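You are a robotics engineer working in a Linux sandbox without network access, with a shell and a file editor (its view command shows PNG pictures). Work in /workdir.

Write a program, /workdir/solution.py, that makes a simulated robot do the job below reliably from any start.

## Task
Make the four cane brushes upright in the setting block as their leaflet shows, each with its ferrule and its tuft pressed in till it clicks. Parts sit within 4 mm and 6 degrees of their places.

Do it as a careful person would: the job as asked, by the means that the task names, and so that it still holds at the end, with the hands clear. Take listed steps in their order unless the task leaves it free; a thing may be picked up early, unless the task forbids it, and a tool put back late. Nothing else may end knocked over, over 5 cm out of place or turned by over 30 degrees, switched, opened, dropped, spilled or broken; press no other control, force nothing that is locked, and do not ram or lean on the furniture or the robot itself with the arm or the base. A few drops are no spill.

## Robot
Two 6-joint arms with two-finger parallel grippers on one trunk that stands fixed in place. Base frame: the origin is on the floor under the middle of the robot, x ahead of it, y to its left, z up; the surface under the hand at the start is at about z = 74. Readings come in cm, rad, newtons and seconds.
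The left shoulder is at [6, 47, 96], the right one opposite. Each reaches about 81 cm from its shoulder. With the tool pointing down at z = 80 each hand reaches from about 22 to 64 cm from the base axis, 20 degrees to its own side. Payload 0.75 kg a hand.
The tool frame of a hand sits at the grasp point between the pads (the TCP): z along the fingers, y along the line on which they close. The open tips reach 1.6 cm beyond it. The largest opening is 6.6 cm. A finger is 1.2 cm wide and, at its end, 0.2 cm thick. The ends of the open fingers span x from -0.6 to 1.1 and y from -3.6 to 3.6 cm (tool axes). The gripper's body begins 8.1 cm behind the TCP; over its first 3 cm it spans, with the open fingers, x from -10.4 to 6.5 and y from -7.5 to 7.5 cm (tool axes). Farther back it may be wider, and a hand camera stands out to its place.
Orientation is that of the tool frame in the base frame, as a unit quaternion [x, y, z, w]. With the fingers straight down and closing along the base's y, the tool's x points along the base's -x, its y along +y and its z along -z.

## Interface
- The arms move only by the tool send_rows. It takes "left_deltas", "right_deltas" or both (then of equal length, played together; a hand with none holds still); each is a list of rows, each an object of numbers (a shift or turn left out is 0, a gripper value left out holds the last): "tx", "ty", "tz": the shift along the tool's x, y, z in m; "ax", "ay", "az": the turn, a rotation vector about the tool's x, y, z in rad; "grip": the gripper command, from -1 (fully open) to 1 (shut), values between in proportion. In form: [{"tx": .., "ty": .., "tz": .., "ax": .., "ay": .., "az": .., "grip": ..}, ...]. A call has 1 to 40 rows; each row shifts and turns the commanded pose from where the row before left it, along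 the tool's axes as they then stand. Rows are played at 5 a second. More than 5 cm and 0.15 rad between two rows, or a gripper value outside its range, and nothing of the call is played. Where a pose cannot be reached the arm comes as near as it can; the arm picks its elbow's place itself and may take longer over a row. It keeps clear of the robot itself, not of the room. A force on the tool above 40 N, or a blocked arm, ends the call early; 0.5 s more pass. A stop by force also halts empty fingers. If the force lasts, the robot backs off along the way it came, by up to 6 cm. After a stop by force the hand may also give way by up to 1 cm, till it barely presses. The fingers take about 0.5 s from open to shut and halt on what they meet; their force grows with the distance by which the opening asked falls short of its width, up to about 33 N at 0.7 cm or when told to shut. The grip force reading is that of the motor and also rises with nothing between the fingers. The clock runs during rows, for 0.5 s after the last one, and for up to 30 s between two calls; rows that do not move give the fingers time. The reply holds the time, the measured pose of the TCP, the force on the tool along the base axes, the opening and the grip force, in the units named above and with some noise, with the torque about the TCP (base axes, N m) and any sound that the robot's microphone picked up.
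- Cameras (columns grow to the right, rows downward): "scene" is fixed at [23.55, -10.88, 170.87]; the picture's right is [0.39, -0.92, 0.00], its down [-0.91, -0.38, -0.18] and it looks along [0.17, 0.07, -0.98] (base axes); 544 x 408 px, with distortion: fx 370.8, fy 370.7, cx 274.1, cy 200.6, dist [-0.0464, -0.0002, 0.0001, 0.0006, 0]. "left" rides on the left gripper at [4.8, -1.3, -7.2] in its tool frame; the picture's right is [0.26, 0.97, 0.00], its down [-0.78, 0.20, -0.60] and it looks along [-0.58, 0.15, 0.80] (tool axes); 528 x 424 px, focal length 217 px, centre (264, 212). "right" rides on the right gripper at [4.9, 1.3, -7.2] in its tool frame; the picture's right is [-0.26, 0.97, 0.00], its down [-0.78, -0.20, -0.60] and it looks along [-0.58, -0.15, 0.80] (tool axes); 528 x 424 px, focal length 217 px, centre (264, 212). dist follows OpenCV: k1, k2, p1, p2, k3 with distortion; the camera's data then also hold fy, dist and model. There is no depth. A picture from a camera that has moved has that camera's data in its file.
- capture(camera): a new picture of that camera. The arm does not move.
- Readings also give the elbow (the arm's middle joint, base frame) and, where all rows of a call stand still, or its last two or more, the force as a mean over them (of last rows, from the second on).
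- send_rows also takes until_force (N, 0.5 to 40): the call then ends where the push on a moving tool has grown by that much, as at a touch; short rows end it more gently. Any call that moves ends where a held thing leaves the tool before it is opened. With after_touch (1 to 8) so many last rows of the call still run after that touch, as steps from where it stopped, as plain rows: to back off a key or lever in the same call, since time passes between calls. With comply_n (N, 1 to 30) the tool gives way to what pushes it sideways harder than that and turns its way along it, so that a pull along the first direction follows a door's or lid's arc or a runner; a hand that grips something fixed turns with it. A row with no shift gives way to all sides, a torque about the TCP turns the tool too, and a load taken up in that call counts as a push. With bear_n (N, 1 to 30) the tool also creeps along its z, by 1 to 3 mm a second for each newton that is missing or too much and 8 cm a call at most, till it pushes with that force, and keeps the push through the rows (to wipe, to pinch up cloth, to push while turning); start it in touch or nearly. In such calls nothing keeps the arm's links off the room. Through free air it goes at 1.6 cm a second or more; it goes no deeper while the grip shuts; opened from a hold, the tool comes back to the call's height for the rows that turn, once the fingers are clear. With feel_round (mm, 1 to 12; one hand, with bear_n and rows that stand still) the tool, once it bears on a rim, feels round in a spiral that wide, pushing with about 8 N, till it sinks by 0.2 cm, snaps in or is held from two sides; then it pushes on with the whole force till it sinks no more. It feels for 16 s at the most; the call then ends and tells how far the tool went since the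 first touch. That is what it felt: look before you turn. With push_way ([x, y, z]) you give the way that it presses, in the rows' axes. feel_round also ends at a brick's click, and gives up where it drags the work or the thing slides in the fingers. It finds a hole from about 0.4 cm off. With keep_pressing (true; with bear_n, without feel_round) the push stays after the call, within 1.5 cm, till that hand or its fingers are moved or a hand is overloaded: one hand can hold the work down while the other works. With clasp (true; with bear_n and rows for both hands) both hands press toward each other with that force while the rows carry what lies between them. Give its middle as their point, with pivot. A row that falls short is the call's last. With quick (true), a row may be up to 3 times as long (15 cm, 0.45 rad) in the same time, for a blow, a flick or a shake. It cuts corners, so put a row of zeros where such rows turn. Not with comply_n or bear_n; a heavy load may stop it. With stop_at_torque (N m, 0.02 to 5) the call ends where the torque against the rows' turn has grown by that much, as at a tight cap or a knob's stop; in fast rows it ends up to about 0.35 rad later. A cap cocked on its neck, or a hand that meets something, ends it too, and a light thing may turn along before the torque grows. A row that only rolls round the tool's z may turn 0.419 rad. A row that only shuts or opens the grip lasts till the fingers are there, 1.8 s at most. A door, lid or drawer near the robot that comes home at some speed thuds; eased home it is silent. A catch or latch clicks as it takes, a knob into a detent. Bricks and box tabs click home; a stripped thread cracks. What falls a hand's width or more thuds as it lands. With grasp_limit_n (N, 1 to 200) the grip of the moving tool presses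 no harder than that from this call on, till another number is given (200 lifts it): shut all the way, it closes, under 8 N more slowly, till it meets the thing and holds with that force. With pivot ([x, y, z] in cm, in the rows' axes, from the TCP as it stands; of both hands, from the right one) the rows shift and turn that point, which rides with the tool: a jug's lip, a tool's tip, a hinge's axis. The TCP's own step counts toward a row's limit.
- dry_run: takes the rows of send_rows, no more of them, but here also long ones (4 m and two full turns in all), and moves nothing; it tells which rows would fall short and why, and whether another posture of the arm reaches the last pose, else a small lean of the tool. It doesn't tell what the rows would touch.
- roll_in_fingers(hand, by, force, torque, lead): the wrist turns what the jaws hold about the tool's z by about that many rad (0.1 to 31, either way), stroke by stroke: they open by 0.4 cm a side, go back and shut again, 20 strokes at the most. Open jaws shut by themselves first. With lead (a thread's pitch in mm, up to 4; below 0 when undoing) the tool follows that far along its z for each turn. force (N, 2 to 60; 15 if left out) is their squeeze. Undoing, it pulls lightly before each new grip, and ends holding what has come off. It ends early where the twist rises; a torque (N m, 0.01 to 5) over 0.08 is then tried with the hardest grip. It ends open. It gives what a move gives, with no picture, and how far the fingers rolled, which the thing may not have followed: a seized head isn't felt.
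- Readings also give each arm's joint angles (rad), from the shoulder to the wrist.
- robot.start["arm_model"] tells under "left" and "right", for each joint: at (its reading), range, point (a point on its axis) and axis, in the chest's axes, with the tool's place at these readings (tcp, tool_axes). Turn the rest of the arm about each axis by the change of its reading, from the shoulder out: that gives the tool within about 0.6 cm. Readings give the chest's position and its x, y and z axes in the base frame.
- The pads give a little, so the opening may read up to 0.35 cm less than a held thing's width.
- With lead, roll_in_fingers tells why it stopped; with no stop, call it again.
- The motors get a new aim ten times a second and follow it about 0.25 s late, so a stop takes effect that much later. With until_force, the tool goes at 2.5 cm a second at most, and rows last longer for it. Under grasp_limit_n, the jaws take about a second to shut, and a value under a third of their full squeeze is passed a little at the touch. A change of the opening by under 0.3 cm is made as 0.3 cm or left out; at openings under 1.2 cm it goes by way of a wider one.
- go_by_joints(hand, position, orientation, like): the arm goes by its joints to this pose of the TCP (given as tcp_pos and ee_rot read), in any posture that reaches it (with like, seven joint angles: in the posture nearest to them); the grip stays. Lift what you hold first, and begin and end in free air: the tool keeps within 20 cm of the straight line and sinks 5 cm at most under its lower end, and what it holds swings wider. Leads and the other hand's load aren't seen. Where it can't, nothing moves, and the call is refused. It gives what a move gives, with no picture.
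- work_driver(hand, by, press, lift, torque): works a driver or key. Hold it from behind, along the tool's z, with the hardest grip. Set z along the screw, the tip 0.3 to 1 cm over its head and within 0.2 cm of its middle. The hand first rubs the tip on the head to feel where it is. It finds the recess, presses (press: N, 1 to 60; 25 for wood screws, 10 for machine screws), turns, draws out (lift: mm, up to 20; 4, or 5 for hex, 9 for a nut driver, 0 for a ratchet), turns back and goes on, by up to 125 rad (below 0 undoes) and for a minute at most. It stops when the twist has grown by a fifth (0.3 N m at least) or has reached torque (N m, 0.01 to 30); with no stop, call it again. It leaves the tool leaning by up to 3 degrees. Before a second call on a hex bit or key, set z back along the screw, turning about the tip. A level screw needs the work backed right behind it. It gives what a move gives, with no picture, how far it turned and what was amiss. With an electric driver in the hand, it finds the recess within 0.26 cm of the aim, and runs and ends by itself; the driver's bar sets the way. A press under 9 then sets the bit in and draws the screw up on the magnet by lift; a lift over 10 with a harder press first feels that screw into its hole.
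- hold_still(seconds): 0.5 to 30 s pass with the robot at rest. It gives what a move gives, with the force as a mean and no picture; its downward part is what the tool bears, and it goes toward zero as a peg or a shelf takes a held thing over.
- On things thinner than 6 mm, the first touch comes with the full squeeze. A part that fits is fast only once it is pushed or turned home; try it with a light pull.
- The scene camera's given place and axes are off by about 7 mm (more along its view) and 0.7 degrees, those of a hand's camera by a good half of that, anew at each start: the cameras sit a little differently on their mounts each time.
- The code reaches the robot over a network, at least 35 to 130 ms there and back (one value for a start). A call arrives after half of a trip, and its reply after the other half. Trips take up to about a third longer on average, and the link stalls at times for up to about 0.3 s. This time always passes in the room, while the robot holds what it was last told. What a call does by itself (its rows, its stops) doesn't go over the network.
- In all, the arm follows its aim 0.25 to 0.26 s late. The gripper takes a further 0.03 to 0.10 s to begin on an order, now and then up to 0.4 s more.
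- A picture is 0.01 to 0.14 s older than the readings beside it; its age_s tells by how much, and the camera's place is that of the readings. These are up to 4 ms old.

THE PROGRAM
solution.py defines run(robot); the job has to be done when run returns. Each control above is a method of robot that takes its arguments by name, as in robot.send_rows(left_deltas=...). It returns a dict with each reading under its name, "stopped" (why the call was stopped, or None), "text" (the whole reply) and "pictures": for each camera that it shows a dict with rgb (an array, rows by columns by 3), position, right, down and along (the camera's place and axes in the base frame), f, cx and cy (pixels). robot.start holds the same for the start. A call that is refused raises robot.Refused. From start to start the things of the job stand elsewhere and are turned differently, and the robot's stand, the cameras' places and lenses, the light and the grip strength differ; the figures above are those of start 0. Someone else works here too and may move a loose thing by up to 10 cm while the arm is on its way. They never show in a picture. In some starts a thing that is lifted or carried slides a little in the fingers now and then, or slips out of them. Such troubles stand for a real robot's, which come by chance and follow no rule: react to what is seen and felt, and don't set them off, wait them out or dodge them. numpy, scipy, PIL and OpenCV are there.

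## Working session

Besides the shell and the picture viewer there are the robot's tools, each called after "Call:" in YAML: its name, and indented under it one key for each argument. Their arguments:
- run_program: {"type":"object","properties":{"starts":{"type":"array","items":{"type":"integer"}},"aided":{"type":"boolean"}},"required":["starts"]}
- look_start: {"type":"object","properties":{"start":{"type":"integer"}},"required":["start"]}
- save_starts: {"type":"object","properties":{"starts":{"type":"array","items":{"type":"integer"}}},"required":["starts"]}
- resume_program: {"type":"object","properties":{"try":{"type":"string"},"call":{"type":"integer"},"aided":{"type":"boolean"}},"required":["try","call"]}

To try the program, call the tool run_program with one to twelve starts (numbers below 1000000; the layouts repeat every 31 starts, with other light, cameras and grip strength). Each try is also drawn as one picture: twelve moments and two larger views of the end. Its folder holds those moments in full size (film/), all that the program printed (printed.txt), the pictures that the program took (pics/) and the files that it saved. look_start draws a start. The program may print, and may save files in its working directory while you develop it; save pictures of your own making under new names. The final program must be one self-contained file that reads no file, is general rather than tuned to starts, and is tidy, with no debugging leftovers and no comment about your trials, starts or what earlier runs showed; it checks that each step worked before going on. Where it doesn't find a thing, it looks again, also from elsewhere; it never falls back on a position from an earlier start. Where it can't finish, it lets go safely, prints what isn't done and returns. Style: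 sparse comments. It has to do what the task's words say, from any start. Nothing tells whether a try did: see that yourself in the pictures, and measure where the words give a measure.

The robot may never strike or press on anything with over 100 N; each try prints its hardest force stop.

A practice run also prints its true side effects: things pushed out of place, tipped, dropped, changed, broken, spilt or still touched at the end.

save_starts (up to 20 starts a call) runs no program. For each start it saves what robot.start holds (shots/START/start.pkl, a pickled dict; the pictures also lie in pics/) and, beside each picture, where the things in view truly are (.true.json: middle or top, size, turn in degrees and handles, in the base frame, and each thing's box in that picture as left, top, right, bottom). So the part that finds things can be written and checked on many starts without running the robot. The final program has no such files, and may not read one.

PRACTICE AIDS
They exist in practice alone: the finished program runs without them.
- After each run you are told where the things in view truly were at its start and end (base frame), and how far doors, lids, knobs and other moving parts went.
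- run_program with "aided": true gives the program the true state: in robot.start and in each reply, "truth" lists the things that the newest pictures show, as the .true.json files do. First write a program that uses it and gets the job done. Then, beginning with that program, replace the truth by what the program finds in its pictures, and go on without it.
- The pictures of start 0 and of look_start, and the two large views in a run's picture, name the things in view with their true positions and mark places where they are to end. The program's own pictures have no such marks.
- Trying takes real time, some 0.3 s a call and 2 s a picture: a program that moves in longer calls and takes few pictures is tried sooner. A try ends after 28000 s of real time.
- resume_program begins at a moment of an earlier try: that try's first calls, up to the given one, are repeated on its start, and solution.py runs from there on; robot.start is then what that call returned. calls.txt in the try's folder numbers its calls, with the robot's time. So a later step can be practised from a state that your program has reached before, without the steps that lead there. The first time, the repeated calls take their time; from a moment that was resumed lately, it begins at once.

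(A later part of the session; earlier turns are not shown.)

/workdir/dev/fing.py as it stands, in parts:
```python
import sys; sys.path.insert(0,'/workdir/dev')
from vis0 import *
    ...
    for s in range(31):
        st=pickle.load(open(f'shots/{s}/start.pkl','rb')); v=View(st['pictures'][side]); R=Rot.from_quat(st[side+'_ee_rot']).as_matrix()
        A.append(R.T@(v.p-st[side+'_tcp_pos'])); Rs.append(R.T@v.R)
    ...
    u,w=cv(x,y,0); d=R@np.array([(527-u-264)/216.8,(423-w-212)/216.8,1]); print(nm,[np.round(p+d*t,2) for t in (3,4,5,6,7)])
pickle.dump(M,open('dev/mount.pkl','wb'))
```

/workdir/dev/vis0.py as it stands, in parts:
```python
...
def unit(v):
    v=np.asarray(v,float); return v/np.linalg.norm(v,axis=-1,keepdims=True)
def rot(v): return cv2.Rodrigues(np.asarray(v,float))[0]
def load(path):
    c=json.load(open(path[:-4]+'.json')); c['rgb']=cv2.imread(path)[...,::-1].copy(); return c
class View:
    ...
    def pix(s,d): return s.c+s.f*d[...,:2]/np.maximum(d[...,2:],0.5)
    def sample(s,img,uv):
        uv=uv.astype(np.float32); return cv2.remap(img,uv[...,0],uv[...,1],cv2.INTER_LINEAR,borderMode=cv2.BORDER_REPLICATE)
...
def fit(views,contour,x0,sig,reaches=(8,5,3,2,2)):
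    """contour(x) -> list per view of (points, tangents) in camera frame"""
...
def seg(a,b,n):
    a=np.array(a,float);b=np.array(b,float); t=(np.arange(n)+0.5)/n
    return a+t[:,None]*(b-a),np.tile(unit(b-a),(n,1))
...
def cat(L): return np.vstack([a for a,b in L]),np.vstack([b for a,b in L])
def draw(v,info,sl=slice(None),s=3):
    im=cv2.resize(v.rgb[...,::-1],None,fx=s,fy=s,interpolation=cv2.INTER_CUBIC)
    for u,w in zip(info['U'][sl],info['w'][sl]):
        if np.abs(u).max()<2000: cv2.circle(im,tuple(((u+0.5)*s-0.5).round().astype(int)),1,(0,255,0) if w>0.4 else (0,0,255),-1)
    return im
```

```bash
cd /workdir; cat > dev/fing2.py <<'EOF'
import sys; sys.path.insert(0,'/workdir/dev')
from vis0 import *
import pickle, glob
np.set_printoptions(precision=3,suppress=True,linewidth=180)
M=pickle.load(open('dev/mount.pkl','rb'))
def fingers(g,gap):
    P0=(g[0],g[1],-4.0);P1=(g[2],g[3],g[4]);P2=(g[5],g[6],g[7]);P3=(g[8],g[9],-1.5); C=[]
    for s in (1,-1):
        q=[np.array([p[0],s*(p[1]+gap/2),p[2]]) for p in (P0,P1,P2,P3)]
        C+=[seg(q[0],q[1],30),seg(q[1],q[2],5),seg(q[2],q[3],24)]
    return cat(C)
g0=np.array([-0.9,0,0.1,0,1.5,0.9,0,1.5,1.6,1.3])
def search(v,P,T,side):
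    p,R=M[side]
    g=np.log(v.img.mean(2)+8); g=cv2.GaussianBlur(g,(0,0),1.5); G=np.dstack([cv2.Sobel(g,-1,1,0),cv2.Sobel(g,-1,0,1)])
    G/=np.linalg.norm(G,axis=2,keepdims=True)+0.15
    r=np.arange(-0.9,0.91,0.09); D=np.stack(np.meshgrid(r,r,r),-1).reshape(-1,3)
    d=unit(v.pix((P+1e-3*T-p)@R)-v.pix((P-p)@R)); n=np.c_[d[:,1],-d[:,0]]
    uv=v.pix((P[None]-p-D[:,None])@R)
    sc=np.abs((v.sample(G,uv)*n).sum(2)).mean(1)
    return D[sc.argmax()],sc.max()
items=[]
for f,gap in zip(['006','140','142','144','153'],[6.6,5.0,3.3,2.3,6.6]):
    items.append((View(load(f'runs/005_start6/pics/{f}_right.png')),'right',gap,0))
k=1
for s in range(0,31,2):
    st=pickle.load(open(f'shots/{s}/start.pkl','rb'))
    for side in ('left','right'): items.append((View(st['pictures'][side]),side,6.59,k)); k+=1
# stage one: the series with several gaps
def make(items,ids):
    def con(x):
        out=[]; cache={}
        for v,side,gap,k in items:
            if gap not in cache: cache[gap]=fingers(x[:10],gap)
            P,T=cache[gap]; j=10+6*ids.index(k); p,R=M[side]; R=rot(x[j:j+3])@R
            out.append(((P-p-x[j+3:j+6])@R,T@R))
        return out
    return con
it=items[:5]; d,sc=search(it[0][0],*fingers(g0,6.6),'right'); print(d,sc)
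x,info=fit([i[0] for i in it],make(it,[0]),np.r_[g0,0,0,0,d],[0.5]*10+[.005]*3+[.3]*3,(20,20,14,14,8,8,5,3,2,2))
print(x); g0=x[:10]
n=len(info['U'])//5
cv2.imwrite('v/m.png',np.vstack([draw(it[j][0],info,slice(j*n,j*n+n),2)[::-1,::-1][100:600] for j in (0,3)]))
x0=[g0,x[10:]]
for v,side,gap,k in items[5:]:
    d,sc=search(v,*fingers(g0,gap),side); x0.append(np.r_[0,0,0,d]); print(k,d,round(sc,2),end='; ')
ids=list(range(k+1)); x=np.concatenate(x0)
x,info=fit([i[0] for i in items],make(items,ids),x,[0.5]*10+([.005]*3+[.4]*3)*len(ids),(5,3,2,2))
print(); print(x[:10],info['sd'][:10]); X=x[10:].reshape(-1,6); print(X[1::2].mean(0),X[2::2].mean(0),X.std(0)); print(np.sqrt((info['w']*info['r']**2).sum()/info['w'].sum())); print(X[:4]); print(info['sd'][10:22])
EOF
python3 dev/fing2.py
```

```text
[ 0.18  0.09 -0.36] 0.8246369819138566
[-1.767  0.541  0.193 -0.011  1.232  1.15   0.042  1.401  1.68   1.455 -0.008 -0.     0.001  0.339  0.146 -0.398]
1 [ 0.09 -0.09  0.09] 0.86; 2 [-0.45  0.18 -0.18] 0.87; 3 [ 0.63  0.27 -0.45] 0.83; 4 [ 0.54  0.27 -0.45] 0.8; 5 [ 0.27  0.18 -0.18] 0.9; 6 [-0.18 -0.27 -0.09] 0.9; 7 [ 0.54 -0.18 -0.9 ] 0.91; 8 [ 0.27  0.18 -0.18] 0.9; 9 [ 0.36 -0.    0.27] 0.8; 10 [ 0.18  0.18 -0.81] 0.79; 11 [ 0.81 -0.   -0.27] 0.88; 12 [ 0.9   0.18 -0.9 ] 0.87; 13 [ 0.45 -0.54 -0.9 ] 0.87; 14 [ 0.36  0.09 -0.54] 0.81; 15 [-0.63  0.27  0.36] 0.89; 16 [ 0.45 -0.27 -0.36] 0.89; 17 [-0.   -0.   -0.09] 0.87; 18 [ 0.54  0.18 -0.09] 0.86; 19 [ 0.18 -0.09  0.54] 0.86; 20 [ 0.36 -0.18 -0.36] 0.81; 21 [-0.09  0.36  0.18] 0.87; 22 [ 0.27 -0.   -0.72] 0.78; 23 [ 0.45 -0.18 -0.72] 0.87; 24 [-0.36 -0.09 -0.  ] 0.9; 25 [-0.09 -0.    0.18] 0.87; 26 [-0.27  0.18 -0.27] 0.89; 27 [-0.    0.36  0.09] 0.89; 28 [-0.09  0.09 -0.18] 0.86; 29 [ 0.81 -0.27 -0.18] 0.9; 30 [ 0.54  0.27 -0.63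] 0.9; 31 [-0.09  0.27  0.27] 0.85; 32 [ 0.18 -0.    0.09] 0.85; 
[-1.743  0.523  0.148  0.011  1.333  1.135  0.059  1.452  1.71   1.406] [0.074 0.013 0.069 0.01  0.074 0.069 0.013 0.077 0.07  0.051]
[-0.     0.    -0.001  0.231  0.003 -0.115] [-0.001 -0.     0.001  0.202  0.074 -0.353] [0.003 0.002 0.003 0.368 0.22  0.409]
0.16599746845400615
[[-0.012  0.001 -0.     0.332  0.119 -0.371]
 [ 0.003  0.002 -0.007  0.049 -0.183  0.113]
 [ 0.001  0.001  0.001 -0.474  0.177 -0.182]
 [-0.001 -0.002 -0.003  0.626  0.193 -0.527]]
[0.002 0.003 0.002 0.069 0.021 0.072 0.003 0.003 0.002 0.07  0.033 0.075]
```

View /workdir/v/m.png

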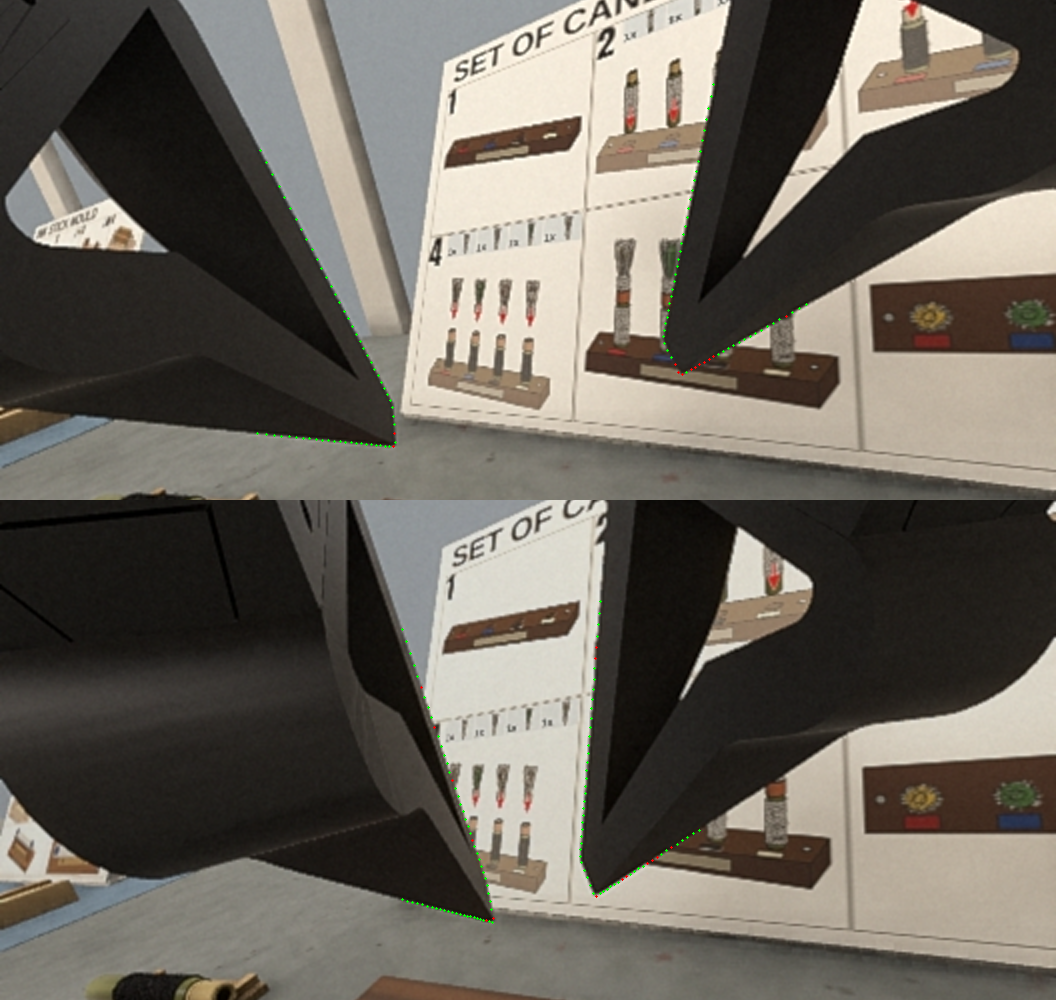

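```bash
cd /workdir; cat > dev/core1.py <<'EOF'
import numpy as np, cv2, pickle, time
from scipy.spatial.transform import Rotation as Rot
np.set_printoptions(precision=2,suppress=True,linewidth=200)
UP=np.array([0,0,1.])
LOG=[]
def save(): pickle.dump(LOG,open('log.pkl','wb'))
def unit(v):
    v=np.asarray(v,float); return v/np.linalg.norm(v,axis=-1,keepdims=True)
def rot(v): return cv2.Rodrigues(np.asarray(v,float))[0]
def rotvec(R): return Rot.from_matrix(R).as_rotvec()
def pointing(yaw,pitch):
    return rot(UP*np.radians(yaw))@rot([0,-np.radians(pitch),0])@np.diag([-1.,1,-1])
JOINTS=[0,1,3,4,5,6]
class Arm:
    def __init__(s,robot,side):
        s.robot=robot; s.side=side; st=robot.start; m=st['arm_model'][side]
        chest=np.array([0,0,96.])
        s.at=np.array(m['at'])[JOINTS]; s.pt=np.array(m['point'])[JOINTS]+chest; s.ax=unit(np.array(m['axis'])[JOINTS])
        s.lim=np.array(m['range'])[JOINTS]; s.tcp0=np.array(m['tcp'])+chest; s.R0=Rot.from_matrix(np.array(m['tool_axes']).T).as_matrix()
        s.q=s.at; s.read(st); s.cmd=s.q.copy(); s.grip=-1
    def fk(s,q):
        R=np.eye(3); t=np.zeros(3); P=[]; A=[]
        for i in range(6):
            P.append(R@s.pt[i]+t); A.append(R@s.ax[i]); Q=rot(s.ax[i]*(q[i]-s.at[i]))
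            t=R@(s.pt[i]-Q@s.pt[i])+t; R=R@Q
        p=R@s.tcp0+t; A=np.array(A)
        return p,R@s.R0,np.vstack([np.cross(A,p-np.array(P)).T,A.T])
    def ik(s,p,R,q=None):
        q=np.array(s.q if q is None else q)
        for i in range(80):
            p1,R1,J=s.fk(q); e=np.r_[p-p1,20*rotvec(R@R1.T)]; J[3:]*=20
            if np.abs(e).max()<1e-3: break
            d=J.T@np.linalg.solve(J@J.T+(0.01+0.02*min(e@e,100))*np.eye(6),e)
            q=np.clip(q+d*min(1,0.3/np.abs(d).max()),s.lim[:,0],s.lim[:,1])
        return q,np.linalg.norm(e)
    def read(s,r):
        s.r=r; s.q=np.array(r[s.side+'_joint angles'])[JOINTS]; s.gap=r[s.side+'_finger_gap']; s.p=np.array(r[s.side+'_tcp_pos'])
        s.R=Rot.from_quat(r[s.side+'_ee_rot']).as_matrix(); s.force=np.array(r[s.side+'_ft_force'])
    def radial(s,p): return np.degrees(np.arctan2(p[1]-s.pt[0][1],p[0]-s.pt[0][0]))
    def play(s,path,grip=None,speed=1.0,still=0,**k):
        rows=[]; q0=s.cmd
        if grip is not None: s.grip=grip
        for q1 in path:
            (pa,Ra,_),(pb,Rb,_)=s.fk(q0),s.fk(q1)
            n=int(max(1,np.ceil(np.linalg.norm(pb-pa)/3/speed),np.ceil(np.abs(q1-q0).sum()/0.2/speed),np.ceil(np.linalg.norm(rotvec(Ra.T@Rb))/0.11/speed)))
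            for i in range(n):
                pb,Rb,_=s.fk(q0+(q1-q0)*(i+1)/n)
                rows.append(dict(zip(['tx','ty','tz','ax','ay','az','grip'],map(float,[*(Ra.T@(pb-pa)/100),*rotvec(Ra.T@Rb),s.grip])))); pa,Ra=pb,Rb
            q0=q1
        rows+=[{'grip':s.grip}]*still
        q0=s.q; c0=s.cmd; s.cmd=np.array(path[-1])
        for i in range(0,len(rows),40): r=s.robot.send_rows(**{s.side+'_deltas':rows[i:i+40]},**k)
        s.read(r); LOG.append(('move',s.side,c0,s.cmd.copy(),q0,s.q.copy(),{a:b for a,b in r.items() if a!='pictures'}))
        if r['stopped']: print('STOP',r['stopped'])
        return r
    def go(s,p,R,**k):
        q,e=s.ik(np.array(p,float),R)
        if e>0.1: print('unreachable',p,e); return False
        s.play([q],**k); print(s.side,np.array(p,float),'err',s.p-p,'lag',((s.cmd-s.q)*1000).round(),s.q); return True
    def shot(s,tag=''):
        r=s.robot.capture(camera=s.side); LOG.append(('pic',s.side,tag,r['pictures'][s.side],s.r,r.get('truth'))); return r['pictures'][s.side]
    def anchor(s,p,R):
        q,e=s.ik(np.array(p,float),R); like=list(np.insert(q,2,0))
        r=s.robot.go_by_joints(hand=s.side,position=list(map(float,p)),orientation=list(map(float,Rot.from_matrix(R).as_quat())),like=list(map(float,like)))
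        s.read(r); s.cmd=q; print('anchor',s.p-p,((s.cmd-s.q)*1000).round(),r['time_s'],r['stopped'])
EOF
cat dev/core1.py > solution.py; cat >> solution.py <<'EOF'
def run(robot):
    L=Arm(robot,'left'); R=Arm(robot,'right')
    L.anchor([25,45,105],pointing(0,0)); R.anchor([25,-45,105],pointing(0,0))
    r=robot.capture(camera='scene'); LOG.append(('scene',r['pictures']['scene'],r['truth']))
    T={t['name']:t for t in r['truth']}
    for p,dy,th in [((45,-22,98),0,0),((50,-10,92),-20,10),((60,-17.5,90),0,30),((60,-11.5,88),0,35),((60,0,86),0,48),((60,0,92),0,48),((60,-5.5,90),0,40),((46,0,88),-40,20),((46,-5,82),0,30),((40,-8,100),-30,20),((55,-28,96),50,10),((60,-25,96),70,0),((38,-15,96),0,40),((45,-2,96),-70,10),((36,-30,96),10,20)]:
        if R.go(p,pointing(R.radial(p)+dy,th)): R.shot('block')
    for n in ('pine needle tuft','flax tuft','coconut fibre tuft','iris leaf tuft'):
        c=np.array(T[n]['centre']); yaw=T[n]['yaw']+180
        Rt=pointing(yaw,25); p=c+[0,0,1]-Rt[:,2]*4
        R.go(p+[0,0,10],Rt); R.go(p,Rt); R.shot(n); R.go(p+[0,0,10],Rt)
    R.go([25,-45,105],pointing(0,0))
    for p,dy,th in [((45,18,98),0,0),((50,10,90),0,10),((52,0,90),0,40),((46,0,88),30,20),((56,14,86),-40,0),((58,15,92),-60,10),((38,12,92),0,40),((46,14,84),-30,0),((55,25,90),-30,15),((40,0,95),20,30)]:
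        if L.go(p,pointing(L.radial(p)+dy,th)): L.shot('block')
    save()
EOF
```

```text
(no output)
```

Call:
run_program:
  starts: [1,4,10]
  aided: true

```text
start 1: the program ran to its end; ended at 85 s after 62 calls; force stops 0; side effects: none; picture: runs/006_start1/film.png
truly, at the start (base frame, cm): red-bound cane middle [54.2, 15.3, 75.5], turned 168.0 degrees; copper ferrule middle [53.2, -8.9, 74.9], turned -62.0 degrees; blue-bound cane middle [45.3, 17.4, 75.5], turned 168.0 degrees; copper ferrule middle [44.2, -1.6, 74.9], turned -86.0 degrees; black-bound cane middle [58.7, 14.3, 75.5], turned 168.0 degrees; copper ferrule middle [43.7, -6.0, 74.9], turned -92.0 degrees; white-bound cane middle [49.7, 16.4, 75.5], turned 168.0 degrees; copper ferrule middle [53.5, -18.0, 74.9], turned -64.0 degrees; flax tuft middle [47.5, -28.2, 79.0], turned -80.0 degrees; iris leaf tuft middle [37.2, -30.1, 79.0], turned -80.0 degrees; pine needle tuft middle [52.6, -27.3, 79.0], turned -80.0 degrees; coconut fibre tuft middle [42.4, -29.1, 79.0], turned -80.0 degrees; tuft holder middle [44.9, -28.7, 75.1], turned -80.0 degrees; black thumb nut middle [45.2, -46.1, 74.8], turned -90.0 degrees; cane rest middle [51.8, 15.9, 74.6], turned -103.0 degrees; black thumb nut middle [50.8, -46.1, 74.8], turned -90.0 degrees
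truly, at the end (base frame, cm): red-bound cane middle [54.2, 15.3, 75.5], turned 168.0 degrees; copper ferrule middle [53.2, -8.9, 74.9], turned -62.0 degrees; blue-bound cane middle [45.3, 17.4, 75.5], turned 168.0 degrees; copper ferrule middle [44.2, -1.6, 74.9], turned -86.0 degrees; black-bound cane middle [58.7, 14.3, 75.5], turned 168.0 degrees; copper ferrule middle [43.7, -6.0, 74.9], turned -92.0 degrees; white-bound cane middle [49.7, 16.4, 75.5], turned 168.0 degrees; copper ferrule middle [53.5, -18.0, 74.9], turned -64.0 degrees; flax tuft middle [47.5, -28.2, 79.0], turned -84.0 degrees; iris leaf tuft middle [37.2, -30.0, 79.0], turned -80.0 degrees; pine needle tuft middle [52.6, -27.2, 79.0], turned -80.0 degrees; coconut fibre tuft middle [42.4, -29.1, 79.0], turned -79.0 degrees; cane rest middle [51.8, 15.9, 74.6], turned -103.0 degrees; tuft holder middle [44.9, -28.6, 75.1], turned -80.0 degrees; black thumb nut middle [45.2, -46.1, 74.8], turned -90.0 degrees; black thumb nut middle [45.2, -51.5, 74.8], turned -90.0 degrees
63] err [-0.16 -0.02 -0.24] lag [ -2.  -9.   8.   8. -14.  -5.] [ 0.2   0.67  1.41  0.48  1.12 -1.77]
right [ 52.89 -28.96  93.63] err [-0.58 -0.09 -2.19] lag [ -0. -34. -20.   1.   1.   6.] [ 0.2   0.56  1.31  0.45  1.34 -1.66]
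right [ 47.79 -29.86  93.63] err [-0.05 -0.21 -1.35] lag [  2. -33.   6.   5.  -8.  -1.] [ 0.2   0.39  1.56  0.46  1.25 -1.7 ]
right [ 47.79 -29.86  83.63] err [-0.08 -0.14 -0.43] lag [  2. -11.   4.   5.  -4.  -2.] [ 0.2   0.52  1.68  0.52  1.   -1.84]
right [ 47.79 -29.86  93.63] err [-0.6  -0.23 -1.95] lag [  2. -30. -24.  -1.   6.   8.] [ 0.2   0.38  1.59  0.46  1.24 -1.71]
right [ 42.69 -30.76  93.63] err [ 0.11 -0.35 -1.17] lag [  6. -32.   3.   7.  -1.  -3.] [ 0.2   0.23  1.8   0.47  1.17 -1.73]
right [ 42.69 -30.76  83.63] err [-0.04 -0.31 -0.09] lag [ 6. -2. -1.  8. -5. -5.] [ 0.2   0.38  1.92  0.56  0.92 -1.9 ]
right [ 42.69 -30.76  93.63] err [-0.76 -0.31 -1.69] lag [  6. -21. -34.  -7.  11.   9.] [ 0.2   0.22  1.84  0.48  1.16 -1.75]
right [ 37.49 -31.76  93.63] err [ 0.04 -0.31 -0.86] lag [  8. -25.  -0.   2.  -2.   1.] [ 0.2   0.07  2.02  0.48  1.12 -1.76]
right [ 37.49 -31.76  83.63] err [-0.13 -0.23  0.01] lag [ 6.  3. -4.  2. -4.  5.] [ 0.2   0.25  2.14  0.6   0.84 -1.97]
right [ 37.49 -31.76  93.63] err [-0.53 -0.32 -1.16] lag [  5. -16. -24.   0.   8.   3.] [ 0.2   0.06  2.04  0.49  1.11 -1.76]
right [ 25. -45. 105.] err [ 0.16  0.17 -0.3 ] lag [ -5. -12.  -2.  -3.   5.   8.] [ 0.11 -0.55  2.12  0.    1.58  0.1 ]
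left [45. 18. 98.] err [-0.31  0.61 -0.77] lag [  7.  -1. -25.  -2.  -6.   1.] [ 0.63  0.46  1.21  0.    1.5  -0.  ]
left [50. 10. 90.] err [-0.04  0.65 -1.05] lag [ 10. -14.  -8.  -5. -10.   4.] [ 0.69  0.74  1.01  0.01  1.25 -0.01]
left [52.  0. 90.] err [-0.05  0.46 -1.19] lag [  5. -14.  -2.  -3. -15.   8.] [ 0.79  0.74  1.16  0.    0.58 -0.01]
left [46.  0. 88.] err [-0.08  0.6  -1.29] lag [  5. -11. -18.  -4.  -0.   9.] [ 0.92  0.85  0.91 -0.21  1.12  0.64]
unreachable (56, 14, 86) 0.16600623446885188
unreachable (58, 15, 92) 0.9342314800258109
left [38. 12. 92.] err [-0.57  0.16 -1.38] lag [ -6. -19. -10.  -2.  -3.  -2.] [0.84 0.16 2.06 0.   0.25 0.  ]
left [46. 14. 84.] err [-0.78  0.13 -0.86] lag [ -8.  -2. -27.  -0.   8.  -6.] [ 0.7   0.71  1.27  0.    1.19 -0.52]
left [55. 25. 90.] err [-0.58  0.27 -2.12] lag [ -0. -28. -21.   2.   8.   0.] [ 0.37  0.58  1.35  0.16  1.04 -0.64]
left [40.  0. 95.] err [-0.19  0.65 -2.77] lag [  6. -36. -19. -10.  -5.  10.] [ 1.01  0.54  1.33 -0.26  0.87  0.54]

start 4: the program ran to its end; ended at 83 s after 62 calls; force stops 0; side effects: none; picture: runs/006_start4/film.png
truly, at the start (base frame, cm): red-bound cane middle [53.6, 15.1, 75.5], turned 176.0 degrees; copper ferrule middle [43.3, -4.4, 74.9], turned -77.0 degrees; blue-bound cane middle [44.4, 15.8, 75.5], turned 176.0 degrees; copper ferrule middle [51.9, -11.6, 74.9], turned -111.0 degrees; black-bound cane middle [58.2, 14.7, 75.5], turned 176.0 degrees; copper ferrule middle [48.4, -7.5, 74.9], turned -87.0 degrees; white-bound cane middle [49.0, 15.4, 75.5], turned 176.0 degrees; copper ferrule middle [42.4, -11.8, 74.9], turned -110.0 degrees; flax tuft middle [51.4, -26.5, 79.0], turned -107.0 degrees; iris leaf tuft middle [41.4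, -23.5, 79.0], turned -107.0 degrees; pine needle tuft middle [56.4, -28.0, 79.0], turned -107.0 degrees; coconut fibre tuft middle [46.4, -25.0, 79.0], turned -107.0 degrees; tuft holder middle [48.9, -25.7, 75.1], turned -107.0 degrees; black thumb nut middle [45.2, -46.1, 74.8], turned -90.0 degrees; black thumb nut middle [50.8, -46.1, 74.8], turned -90.0 degrees; cane rest middle [51.1, 15.3, 74.6], turned -95.0 degrees
truly, at the end (base frame, cm): red-bound cane middle [53.6, 15.1, 75.5], turned 176.0 degrees; copper ferrule middle [43.3, -4.4, 74.9], turned -77.0 degrees; blue-bound cane middle [44.4, 15.8, 75.5], turned 176.0 degrees; copper ferrule middle [51.9, -11.6, 74.9], turned -111.0 degrees; black-bound cane middle [58.2, 14.7, 75.5], turned 176.0 degrees; copper ferrule middle [48.4, -7.5, 74.9], turned -87.0 degrees; white-bound cane middle [49.0, 15.4, 75.5], turned 176.0 degrees; copper ferrule middle [42.4, -11.8, 74.9], turned -110.0 degrees; flax tuft middle [51.4, -26.5, 79.0], turned -107.0 degrees; iris leaf tuft middle [41.4, -23.5, 79.0], turned -107.0 degrees; pine needle tuft middle [56.4, -28.0, 79.0], turned -107.0 degrees; coconut fibre tuft middle [46.4, -25.0, 79.0], turned -107.0 degrees; cane rest middle [51.1, 15.3, 74.6], turned -95.0 degrees; tuft holder middle [48.9, -25.7, 75.1], turned -107.0 degrees; black thumb nut middle [45.2, -46.1, 74.8], turned -90.0 degrees; black thumb nut middle [45.2, -51.5, 74.8], turned -90.0 degrees
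91 -29.62  83.63] err [-0.36  0.01 -0.49] lag [-3. -4. -8.  4.  0. -1.] [ 0.2   0.63  1.48  0.49  0.89 -1.37]
right [ 55.91 -29.62  93.63] err [-0.58  0.02 -2.33] lag [ -3. -31. -21.  -1.   8.   7.] [ 0.2   0.52  1.37  0.43  1.12 -1.24]
right [ 50.91 -28.12  93.63] err [-0.07 -0.44 -1.69] lag [  7. -32.  -4.   4.   1.  10.] [ 0.24  0.38  1.59  0.43  1.02 -1.23]
right [ 50.91 -28.12  83.63] err [-0.12 -0.33 -0.41] lag [ 6. -6. -1.  4. -1. -1.] [ 0.24  0.51  1.71  0.54  0.78 -1.38]
right [ 50.91 -28.12  93.63] err [-0.4  -0.24 -2.08] lag [  6. -34. -16.  -6.   4.  14.] [ 0.24  0.38  1.6   0.44  1.02 -1.23]
right [ 45.91 -26.62  93.63] err [-0.07 -0.43 -1.35] lag [ 11. -27.  -5.  -4.  -2.  17.] [ 0.31  0.24  1.79  0.45  0.94 -1.2 ]
right [ 45.91 -26.62  83.63] err [-0.14 -0.29 -0.27] lag [ 6. -3. -3.  3. -4. -6.] [ 0.31  0.39  1.91  0.58  0.68 -1.38]
right [ 45.91 -26.62  93.63] err [-0.48 -0.15 -1.83] lag [ -0. -31. -15.  -6.   4.  10.] [ 0.32  0.24  1.8   0.45  0.93 -1.2 ]
right [ 40.91 -25.12  93.63] err [ 0.04 -0.21 -1.1 ] lag [  5. -28.   5.   5.  -6.  -2.] [ 0.4   0.12  1.95  0.44  0.86 -1.12]
right [ 40.91 -25.12  83.63] err [-0.1  -0.24 -0.32] lag [  3.  -3.  -5.   5.   6. -11.] [ 0.4   0.29  2.08  0.62  0.57 -1.36]
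right [ 40.91 -25.12  93.63] err [-0.55 -0.24 -1.56] lag [  2. -25. -20.  -6.   5.  11.] [ 0.4   0.11  1.98  0.45  0.85 -1.13]
right [ 25. -45. 105.] err [ 0.11  0.05 -0.35] lag [  2. -10.  -4.  -3.   5.  15.] [ 0.1  -0.55  2.12  0.    1.58  0.09]
left [45. 18. 98.] err [-0.49  0.36 -1.05] lag [  0.  -3. -31.   0.   5.  -6.] [0.64 0.46 1.22 0.   1.49 0.01]
left [50. 10. 90.] err [-0.39  0.6  -1.18] lag [  4. -10. -19.  -3.  -6.  -3.] [0.69 0.74 1.02 0.   1.24 0.  ]
left [52.  0. 90.] err [-0.21  0.22 -1.08] lag [  0. -11.  -9.  -3.  -2.   2.] [ 0.8   0.74  1.16  0.    0.56 -0.  ]
left [46.  0. 88.] err [-0.34  0.46 -1.34] lag [  2.  -9. -23.  -2.   3.   2.] [ 0.93  0.85  0.92 -0.21  1.12  0.65]
unreachable (56, 14, 86) 1.917468642140784
unreachable (58, 15, 92) 0.9047502030335992
left [38. 12. 92.] err [-0.36  0.   -1.27] lag [ -6. -23.  -2.  10.  -5. -17.] [ 0.84  0.17  2.05 -0.01  0.26  0.02]
left [46. 14. 84.] err [-0.74  0.12 -0.81] lag [ -6.  -5. -22.  -0.   3.  -7.] [ 0.7   0.71  1.26  0.    1.19 -0.52]
left [55. 25. 90.] err [-0.39  0.05 -1.94] lag [ -4. -35.  -1.   4.  -4.  -2.] [ 0.37  0.58  1.33  0.16  1.05 -0.64]
left [40.  0. 95.] err [-0.5   0.54 -2.7 ] lag [  1. -30. -22. -13.  -4.   8.] [ 1.01  0.53  1.33 -0.26  0.87  0.54]

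start 10: the program ran to its end; ended at 87 s after 62 calls; force stops 0; side effects: none; picture: runs/006_start10/film.png
truly, at the start (base frame, cm): red-bound cane middle [55.1, 15.7, 75.5], turned -144.0 degrees; copper ferrule middle [49.1, 1.3, 74.9], turned -123.0 degrees; blue-bound cane middle [47.5, 10.5, 75.5], turned -144.0 degrees; copper ferrule middle [44.9, -6.8, 74.9], turned -97.0 degrees; black-bound cane middle [58.9, 18.3, 75.5], turned -144.0 degrees; copper ferrule middle [49.7, -3.0, 74.9], turned -95.0 degrees; white-bound cane middle [51.3, 13.1, 75.5], turned -144.0 degrees; copper ferrule middle [44.9, -11.9, 74.9], turned -105.0 degrees; flax tuft middle [46.8, -29.9, 79.0], turned -102.0 degrees; iris leaf tuft middle [36.6, -27.7, 79.0], turned -102.0 degrees; pine needle tuft middle [51.8, -31.0, 79.0], turned -102.0 degrees; coconut fibre tuft middle [41.7, -28.8, 79.0], turned -102.0 degrees; tuft holder middle [44.2, -29.4, 75.1], turned -102.0 degrees; cane rest middle [53.0, 14.3, 74.6], turned -55.0 degrees; black thumb nut middle [45.2, -46.1, 74.8], turned -90.0 degrees
truly, at the end (base frame, cm): red-bound cane middle [55.1, 15.7, 75.5], turned -144.0 degrees; copper ferrule middle [49.1, 1.3, 74.9], turned -123.0 degrees; blue-bound cane middle [47.5, 10.5, 75.5], turned -144.0 degrees; copper ferrule middle [44.9, -6.8, 74.9], turned -97.0 degrees; black-bound cane middle [58.9, 18.3, 75.5], turned -144.0 degrees; copper ferrule middle [49.7, -3.0, 74.9], turned -95.0 degrees; white-bound cane middle [51.3, 13.1, 75.5], turned -144.0 degrees; copper ferrule middle [44.9, -11.9, 74.9], turned -105.0 degrees; flax tuft middle [46.8, -30.0, 79.0], turned -104.0 degrees; iris leaf tuft middle [36.6, -27.8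, 79.0], turned -104.0 degrees; pine needle tuft middle [51.8, -31.0, 79.0], turned -102.0 degrees; coconut fibre tuft middle [41.7, -28.8, 79.0], turned -105.0 degrees; cane rest middle [53.0, 14.3, 74.6], turned -55.0 degrees; tuft holder middle [44.2, -29.4, 75.1], turned -102.0 degrees; black thumb nut middle [45.2, -46.1, 74.8], turned -90.0 degrees; black thumb nut middle [45.2, -51.5, 74.8], turned -90.0 degrees
65  83.63] err [ 0.   -0.19 -0.47] lag [  5. -15.   9.   4. -10.   2.] [ 0.13  0.52  1.68  0.54  0.88 -1.57]
right [ 51.45 -32.65  93.63] err [-0.38 -0.23 -2.14] lag [  5. -36. -15.  -3.   6.  10.] [ 0.13  0.39  1.58  0.46  1.1  -1.42]
right [ 46.45 -31.55  93.63] err [-0.04 -0.38 -1.32] lag [  8. -30.   1.   3.  -3.  10.] [ 0.18  0.24  1.79  0.47  1.02 -1.41]
right [ 46.45 -31.55  83.63] err [-0.22 -0.13 -0.52] lag [ 2. -9. -4. -1.  3.  3.] [ 0.18  0.4   1.91  0.6   0.76 -1.6 ]
right [ 46.45 -31.55  93.63] err [-0.61 -0.06 -1.78] lag [ -1. -27. -22.  -4.   6.  13.] [ 0.18  0.24  1.81  0.48  1.02 -1.42]
right [ 41.35 -30.45  93.63] err [-0.15 -0.3  -1.13] lag [  6. -23.  -7.  -0.   1.  12.] [ 0.24  0.09  1.99  0.48  0.95 -1.39]
right [ 41.35 -30.45  83.63] err [-0.16 -0.25 -0.28] lag [ 3. -3. -6.  4.  2. -3.] [ 0.24  0.27  2.11  0.65  0.67 -1.61]
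right [ 41.35 -30.45  93.63] err [-0.39 -0.18 -1.46] lag [  3. -31.  -9.  -2.  -3.  11.] [ 0.24  0.1   1.99  0.49  0.95 -1.39]
right [ 36.25 -29.35  93.63] err [ 0.02 -0.22 -0.91] lag [  7. -27.   1.   2.  -4.  10.] [ 0.31 -0.04  2.15  0.48  0.9  -1.33]
right [ 36.25 -29.35  83.63] err [ 0.   -0.14 -0.19] lag [ 5. -8.  2.  3. -5.  5.] [ 0.31  0.17  2.28  0.71  0.6  -1.63]
right [ 36.25 -29.35  93.63] err [-0.48 -0.28 -1.27] lag [  5. -22. -18.  -3.   3.  15.] [ 0.31 -0.05  2.17  0.49  0.89 -1.33]
right [ 25. -45. 105.] err [-0.25  0.01 -0.75] lag [  2. -11. -19.  -3.  -0.  15.] [ 0.1  -0.55  2.14  0.    1.58  0.09]
left [45. 18. 98.] err [-0.37  0.38 -0.84] lag [  3.  -5. -20.  -2.  -2.  -3.] [0.64 0.47 1.2  0.   1.5  0.  ]
left [50. 10. 90.] err [-0.42  0.51 -1.21] lag [  1. -10. -19.   2.  -5.  -3.] [ 0.7   0.74  1.02 -0.    1.24  0.  ]
left [52.  0. 90.] err [-0.34  0.34 -1.33] lag [ -2. -12. -12.   7.  -6.  -6.] [ 0.8   0.74  1.17 -0.01  0.57  0.01]
left [46.  0. 88.] err [-0.31  0.47 -1.34] lag [  2.  -9. -22.  -2.   3.   2.] [ 0.93  0.85  0.92 -0.21  1.12  0.65]
unreachable (56, 14, 86) 0.1433693340133728
unreachable (58, 15, 92) 0.8990693529048546
left [38. 12. 92.] err [-0.3  -0.04 -1.29] lag [ -8. -28.   3.  21. -12. -23.] [ 0.84  0.17  2.05 -0.02  0.26  0.02]
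left [46. 14. 84.] err [-0.72  0.33 -0.97] lag [ -3.  -3. -31.  -2.  12.  -2.] [ 0.69  0.71  1.27  0.    1.18 -0.52]
left [55. 25. 90.] err [-0.41  0.21 -1.85] lag [ -0. -32.  -3.   4.  -6.  -4.] [ 0.37  0.58  1.33  0.16  1.05 -0.64]
left [40.  0. 95.] err [-0.31  0.52 -2.7 ] lag [  3. -34. -18.  -7.  -3.  14.] [ 1.01  0.53  1.33 -0.26  0.87  0.53]
```

```bash
cd /workdir; head -22 runs/006_start1/printed.txt; python3 - <<'EOF'
import pickle,cv2,numpy as np
ims=[]
for s in (1,4):
    L=pickle.load(open(f'runs/006_start{s}/log.pkl','rb'))
    for e in L:
        if e[0]=='pic' and 'tuft' in e[2]: ims.append(cv2.resize(e[3]['rgb'][::-1,::-1,::-1][150:424,160:360],None,fx=2,fy=2,interpolation=cv2.INTER_CUBIC))
cv2.imwrite('v/m.png',np.vstack([np.hstack(ims[:4]),np.hstack(ims[4:])]))
EOF
```

```text
anchor [ 0.01 -0.19 -0.21] [-12. -10.   0.   2.  -2.  -8.] 1.9 None
anchor [ 0.04  0.11 -0.2 ] [ -8. -12.   0.   2.  -2.  -4.] 3.4 None
right [ 45. -22.  98.] err [-0.32 -0.59 -1.01] lag [  8.  -3. -30.  -0.   7.  -4.] [0.56 0.38 1.35 0.   1.44 0.  ]
right [ 50. -10.  92.] err [-0.37 -0.31 -1.24] lag [ -0. -14. -11.  -2.  -7.   1.] [ 0.72  0.74  0.95 -0.06  1.32  0.38]
right [ 60.  -17.5  90. ] err [-0.74  0.15 -2.25] lag [-10. -30. -12.   9.  -5. -22.] [ 0.51  0.68  1.23 -0.01  0.75  0.02]
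right [ 60.  -11.5  88. ] err [-0.53 -0.62 -1.58] lag [  3. -10. -22.  -2.  -9.  -4.] [0.58 0.76 1.17 0.   0.64 0.  ]
right [60.  0. 86.] err [-0.52 -0.45 -1.8 ] lag [  0. -13. -18.  -2. -12.  -1.] [0.72 0.98 0.92 0.   0.45 0.  ]
right [60.  0. 92.] err [-0.59 -0.55 -3.86] lag [  0. -32. -39.  -2.  11.  -4.] [0.72 0.93 0.87 0.   0.56 0.  ]
right [60.  -5.5 90. ] err [-0.32 -0.1  -2.75] lag [ -3. -40.  -2.   9.   3.  -8.] [ 0.66  0.86  0.98 -0.01  0.64  0.01]
right [46.  0. 88.] err [-0.21 -0.64 -1.25] lag [  4.  -3. -31.  -2.   6.   8.] [ 0.94  0.88  0.85 -0.26  1.2   0.83]
right [46. -5. 82.] err [-0.63 -0.31 -2.15] lag [ -5. -35.  -3.   9.  -2. -11.] [ 0.81  0.7   1.5  -0.01  0.46  0.01]
right [ 40.  -8. 100.] err [-0.05 -0.48 -2.45] lag [  6. -28. -28.  -5.  11.   8.] [ 0.92  0.39  1.35 -0.2   1.17  0.64]
right [ 55. -28.  96.] err [-0.41  0.01 -0.95] lag [ -4.  -9. -16.   5.   0. -12.] [ 0.32  0.55  1.15  0.14  1.37 -0.94]
unreachable (60, -25, 96) 1.1903296752936539
right [ 38. -15.  96.] err [ 0.06 -0.13 -1.31] lag [  1. -29.   1.   7.  -6.  -6.] [ 0.78  0.04  2.07 -0.01  0.37  0.01]
unreachable (45, -2, 96) 1.242925715750013
right [ 36. -30.  96.] err [-0.16  0.14 -0.62] lag [ -9. -16.  -2.   4.   1.  -9.] [ 0.48 -0.17  2.17  0.1   0.83 -0.26]
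right [ 52.89 -28.96  93.63] err [-0.62 -0.05 -0.99] lag [ -3.  -1. -29.   8.   9.  -3.] [ 0.2   0.53  1.32  0.44  1.33 -1.65]
right [ 52.89 -28.96  83.63] err [-0.16 -0.02 -0.24] lag [ -2.  -9.   8.   8. -14.  -5.] [ 0.2   0.67  1.41  0.48  1.12 -1.77]
right [ 52.89 -28.96  93.63] err [-0.58 -0.09 -2.19] lag [ -0. -34. -20.   1.   1.   6.] [ 0.2   0.56  1.31  0.45  1.34 -1.66]
right [ 47.79 -29.86  93.63] err [-0.05 -0.21 -1.35] lag [  2. -33.   6.   5.  -8.  -1.] [ 0.2   0.39  1.56  0.46  1.25 -1.7 ]
right [ 47.79 -29.86  83.63] err [-0.08 -0.14 -0.43] lag [  2. -11.   4.   5.  -4.  -2.] [ 0.2   0.52  1.68  0.52  1.   -1.84]
```

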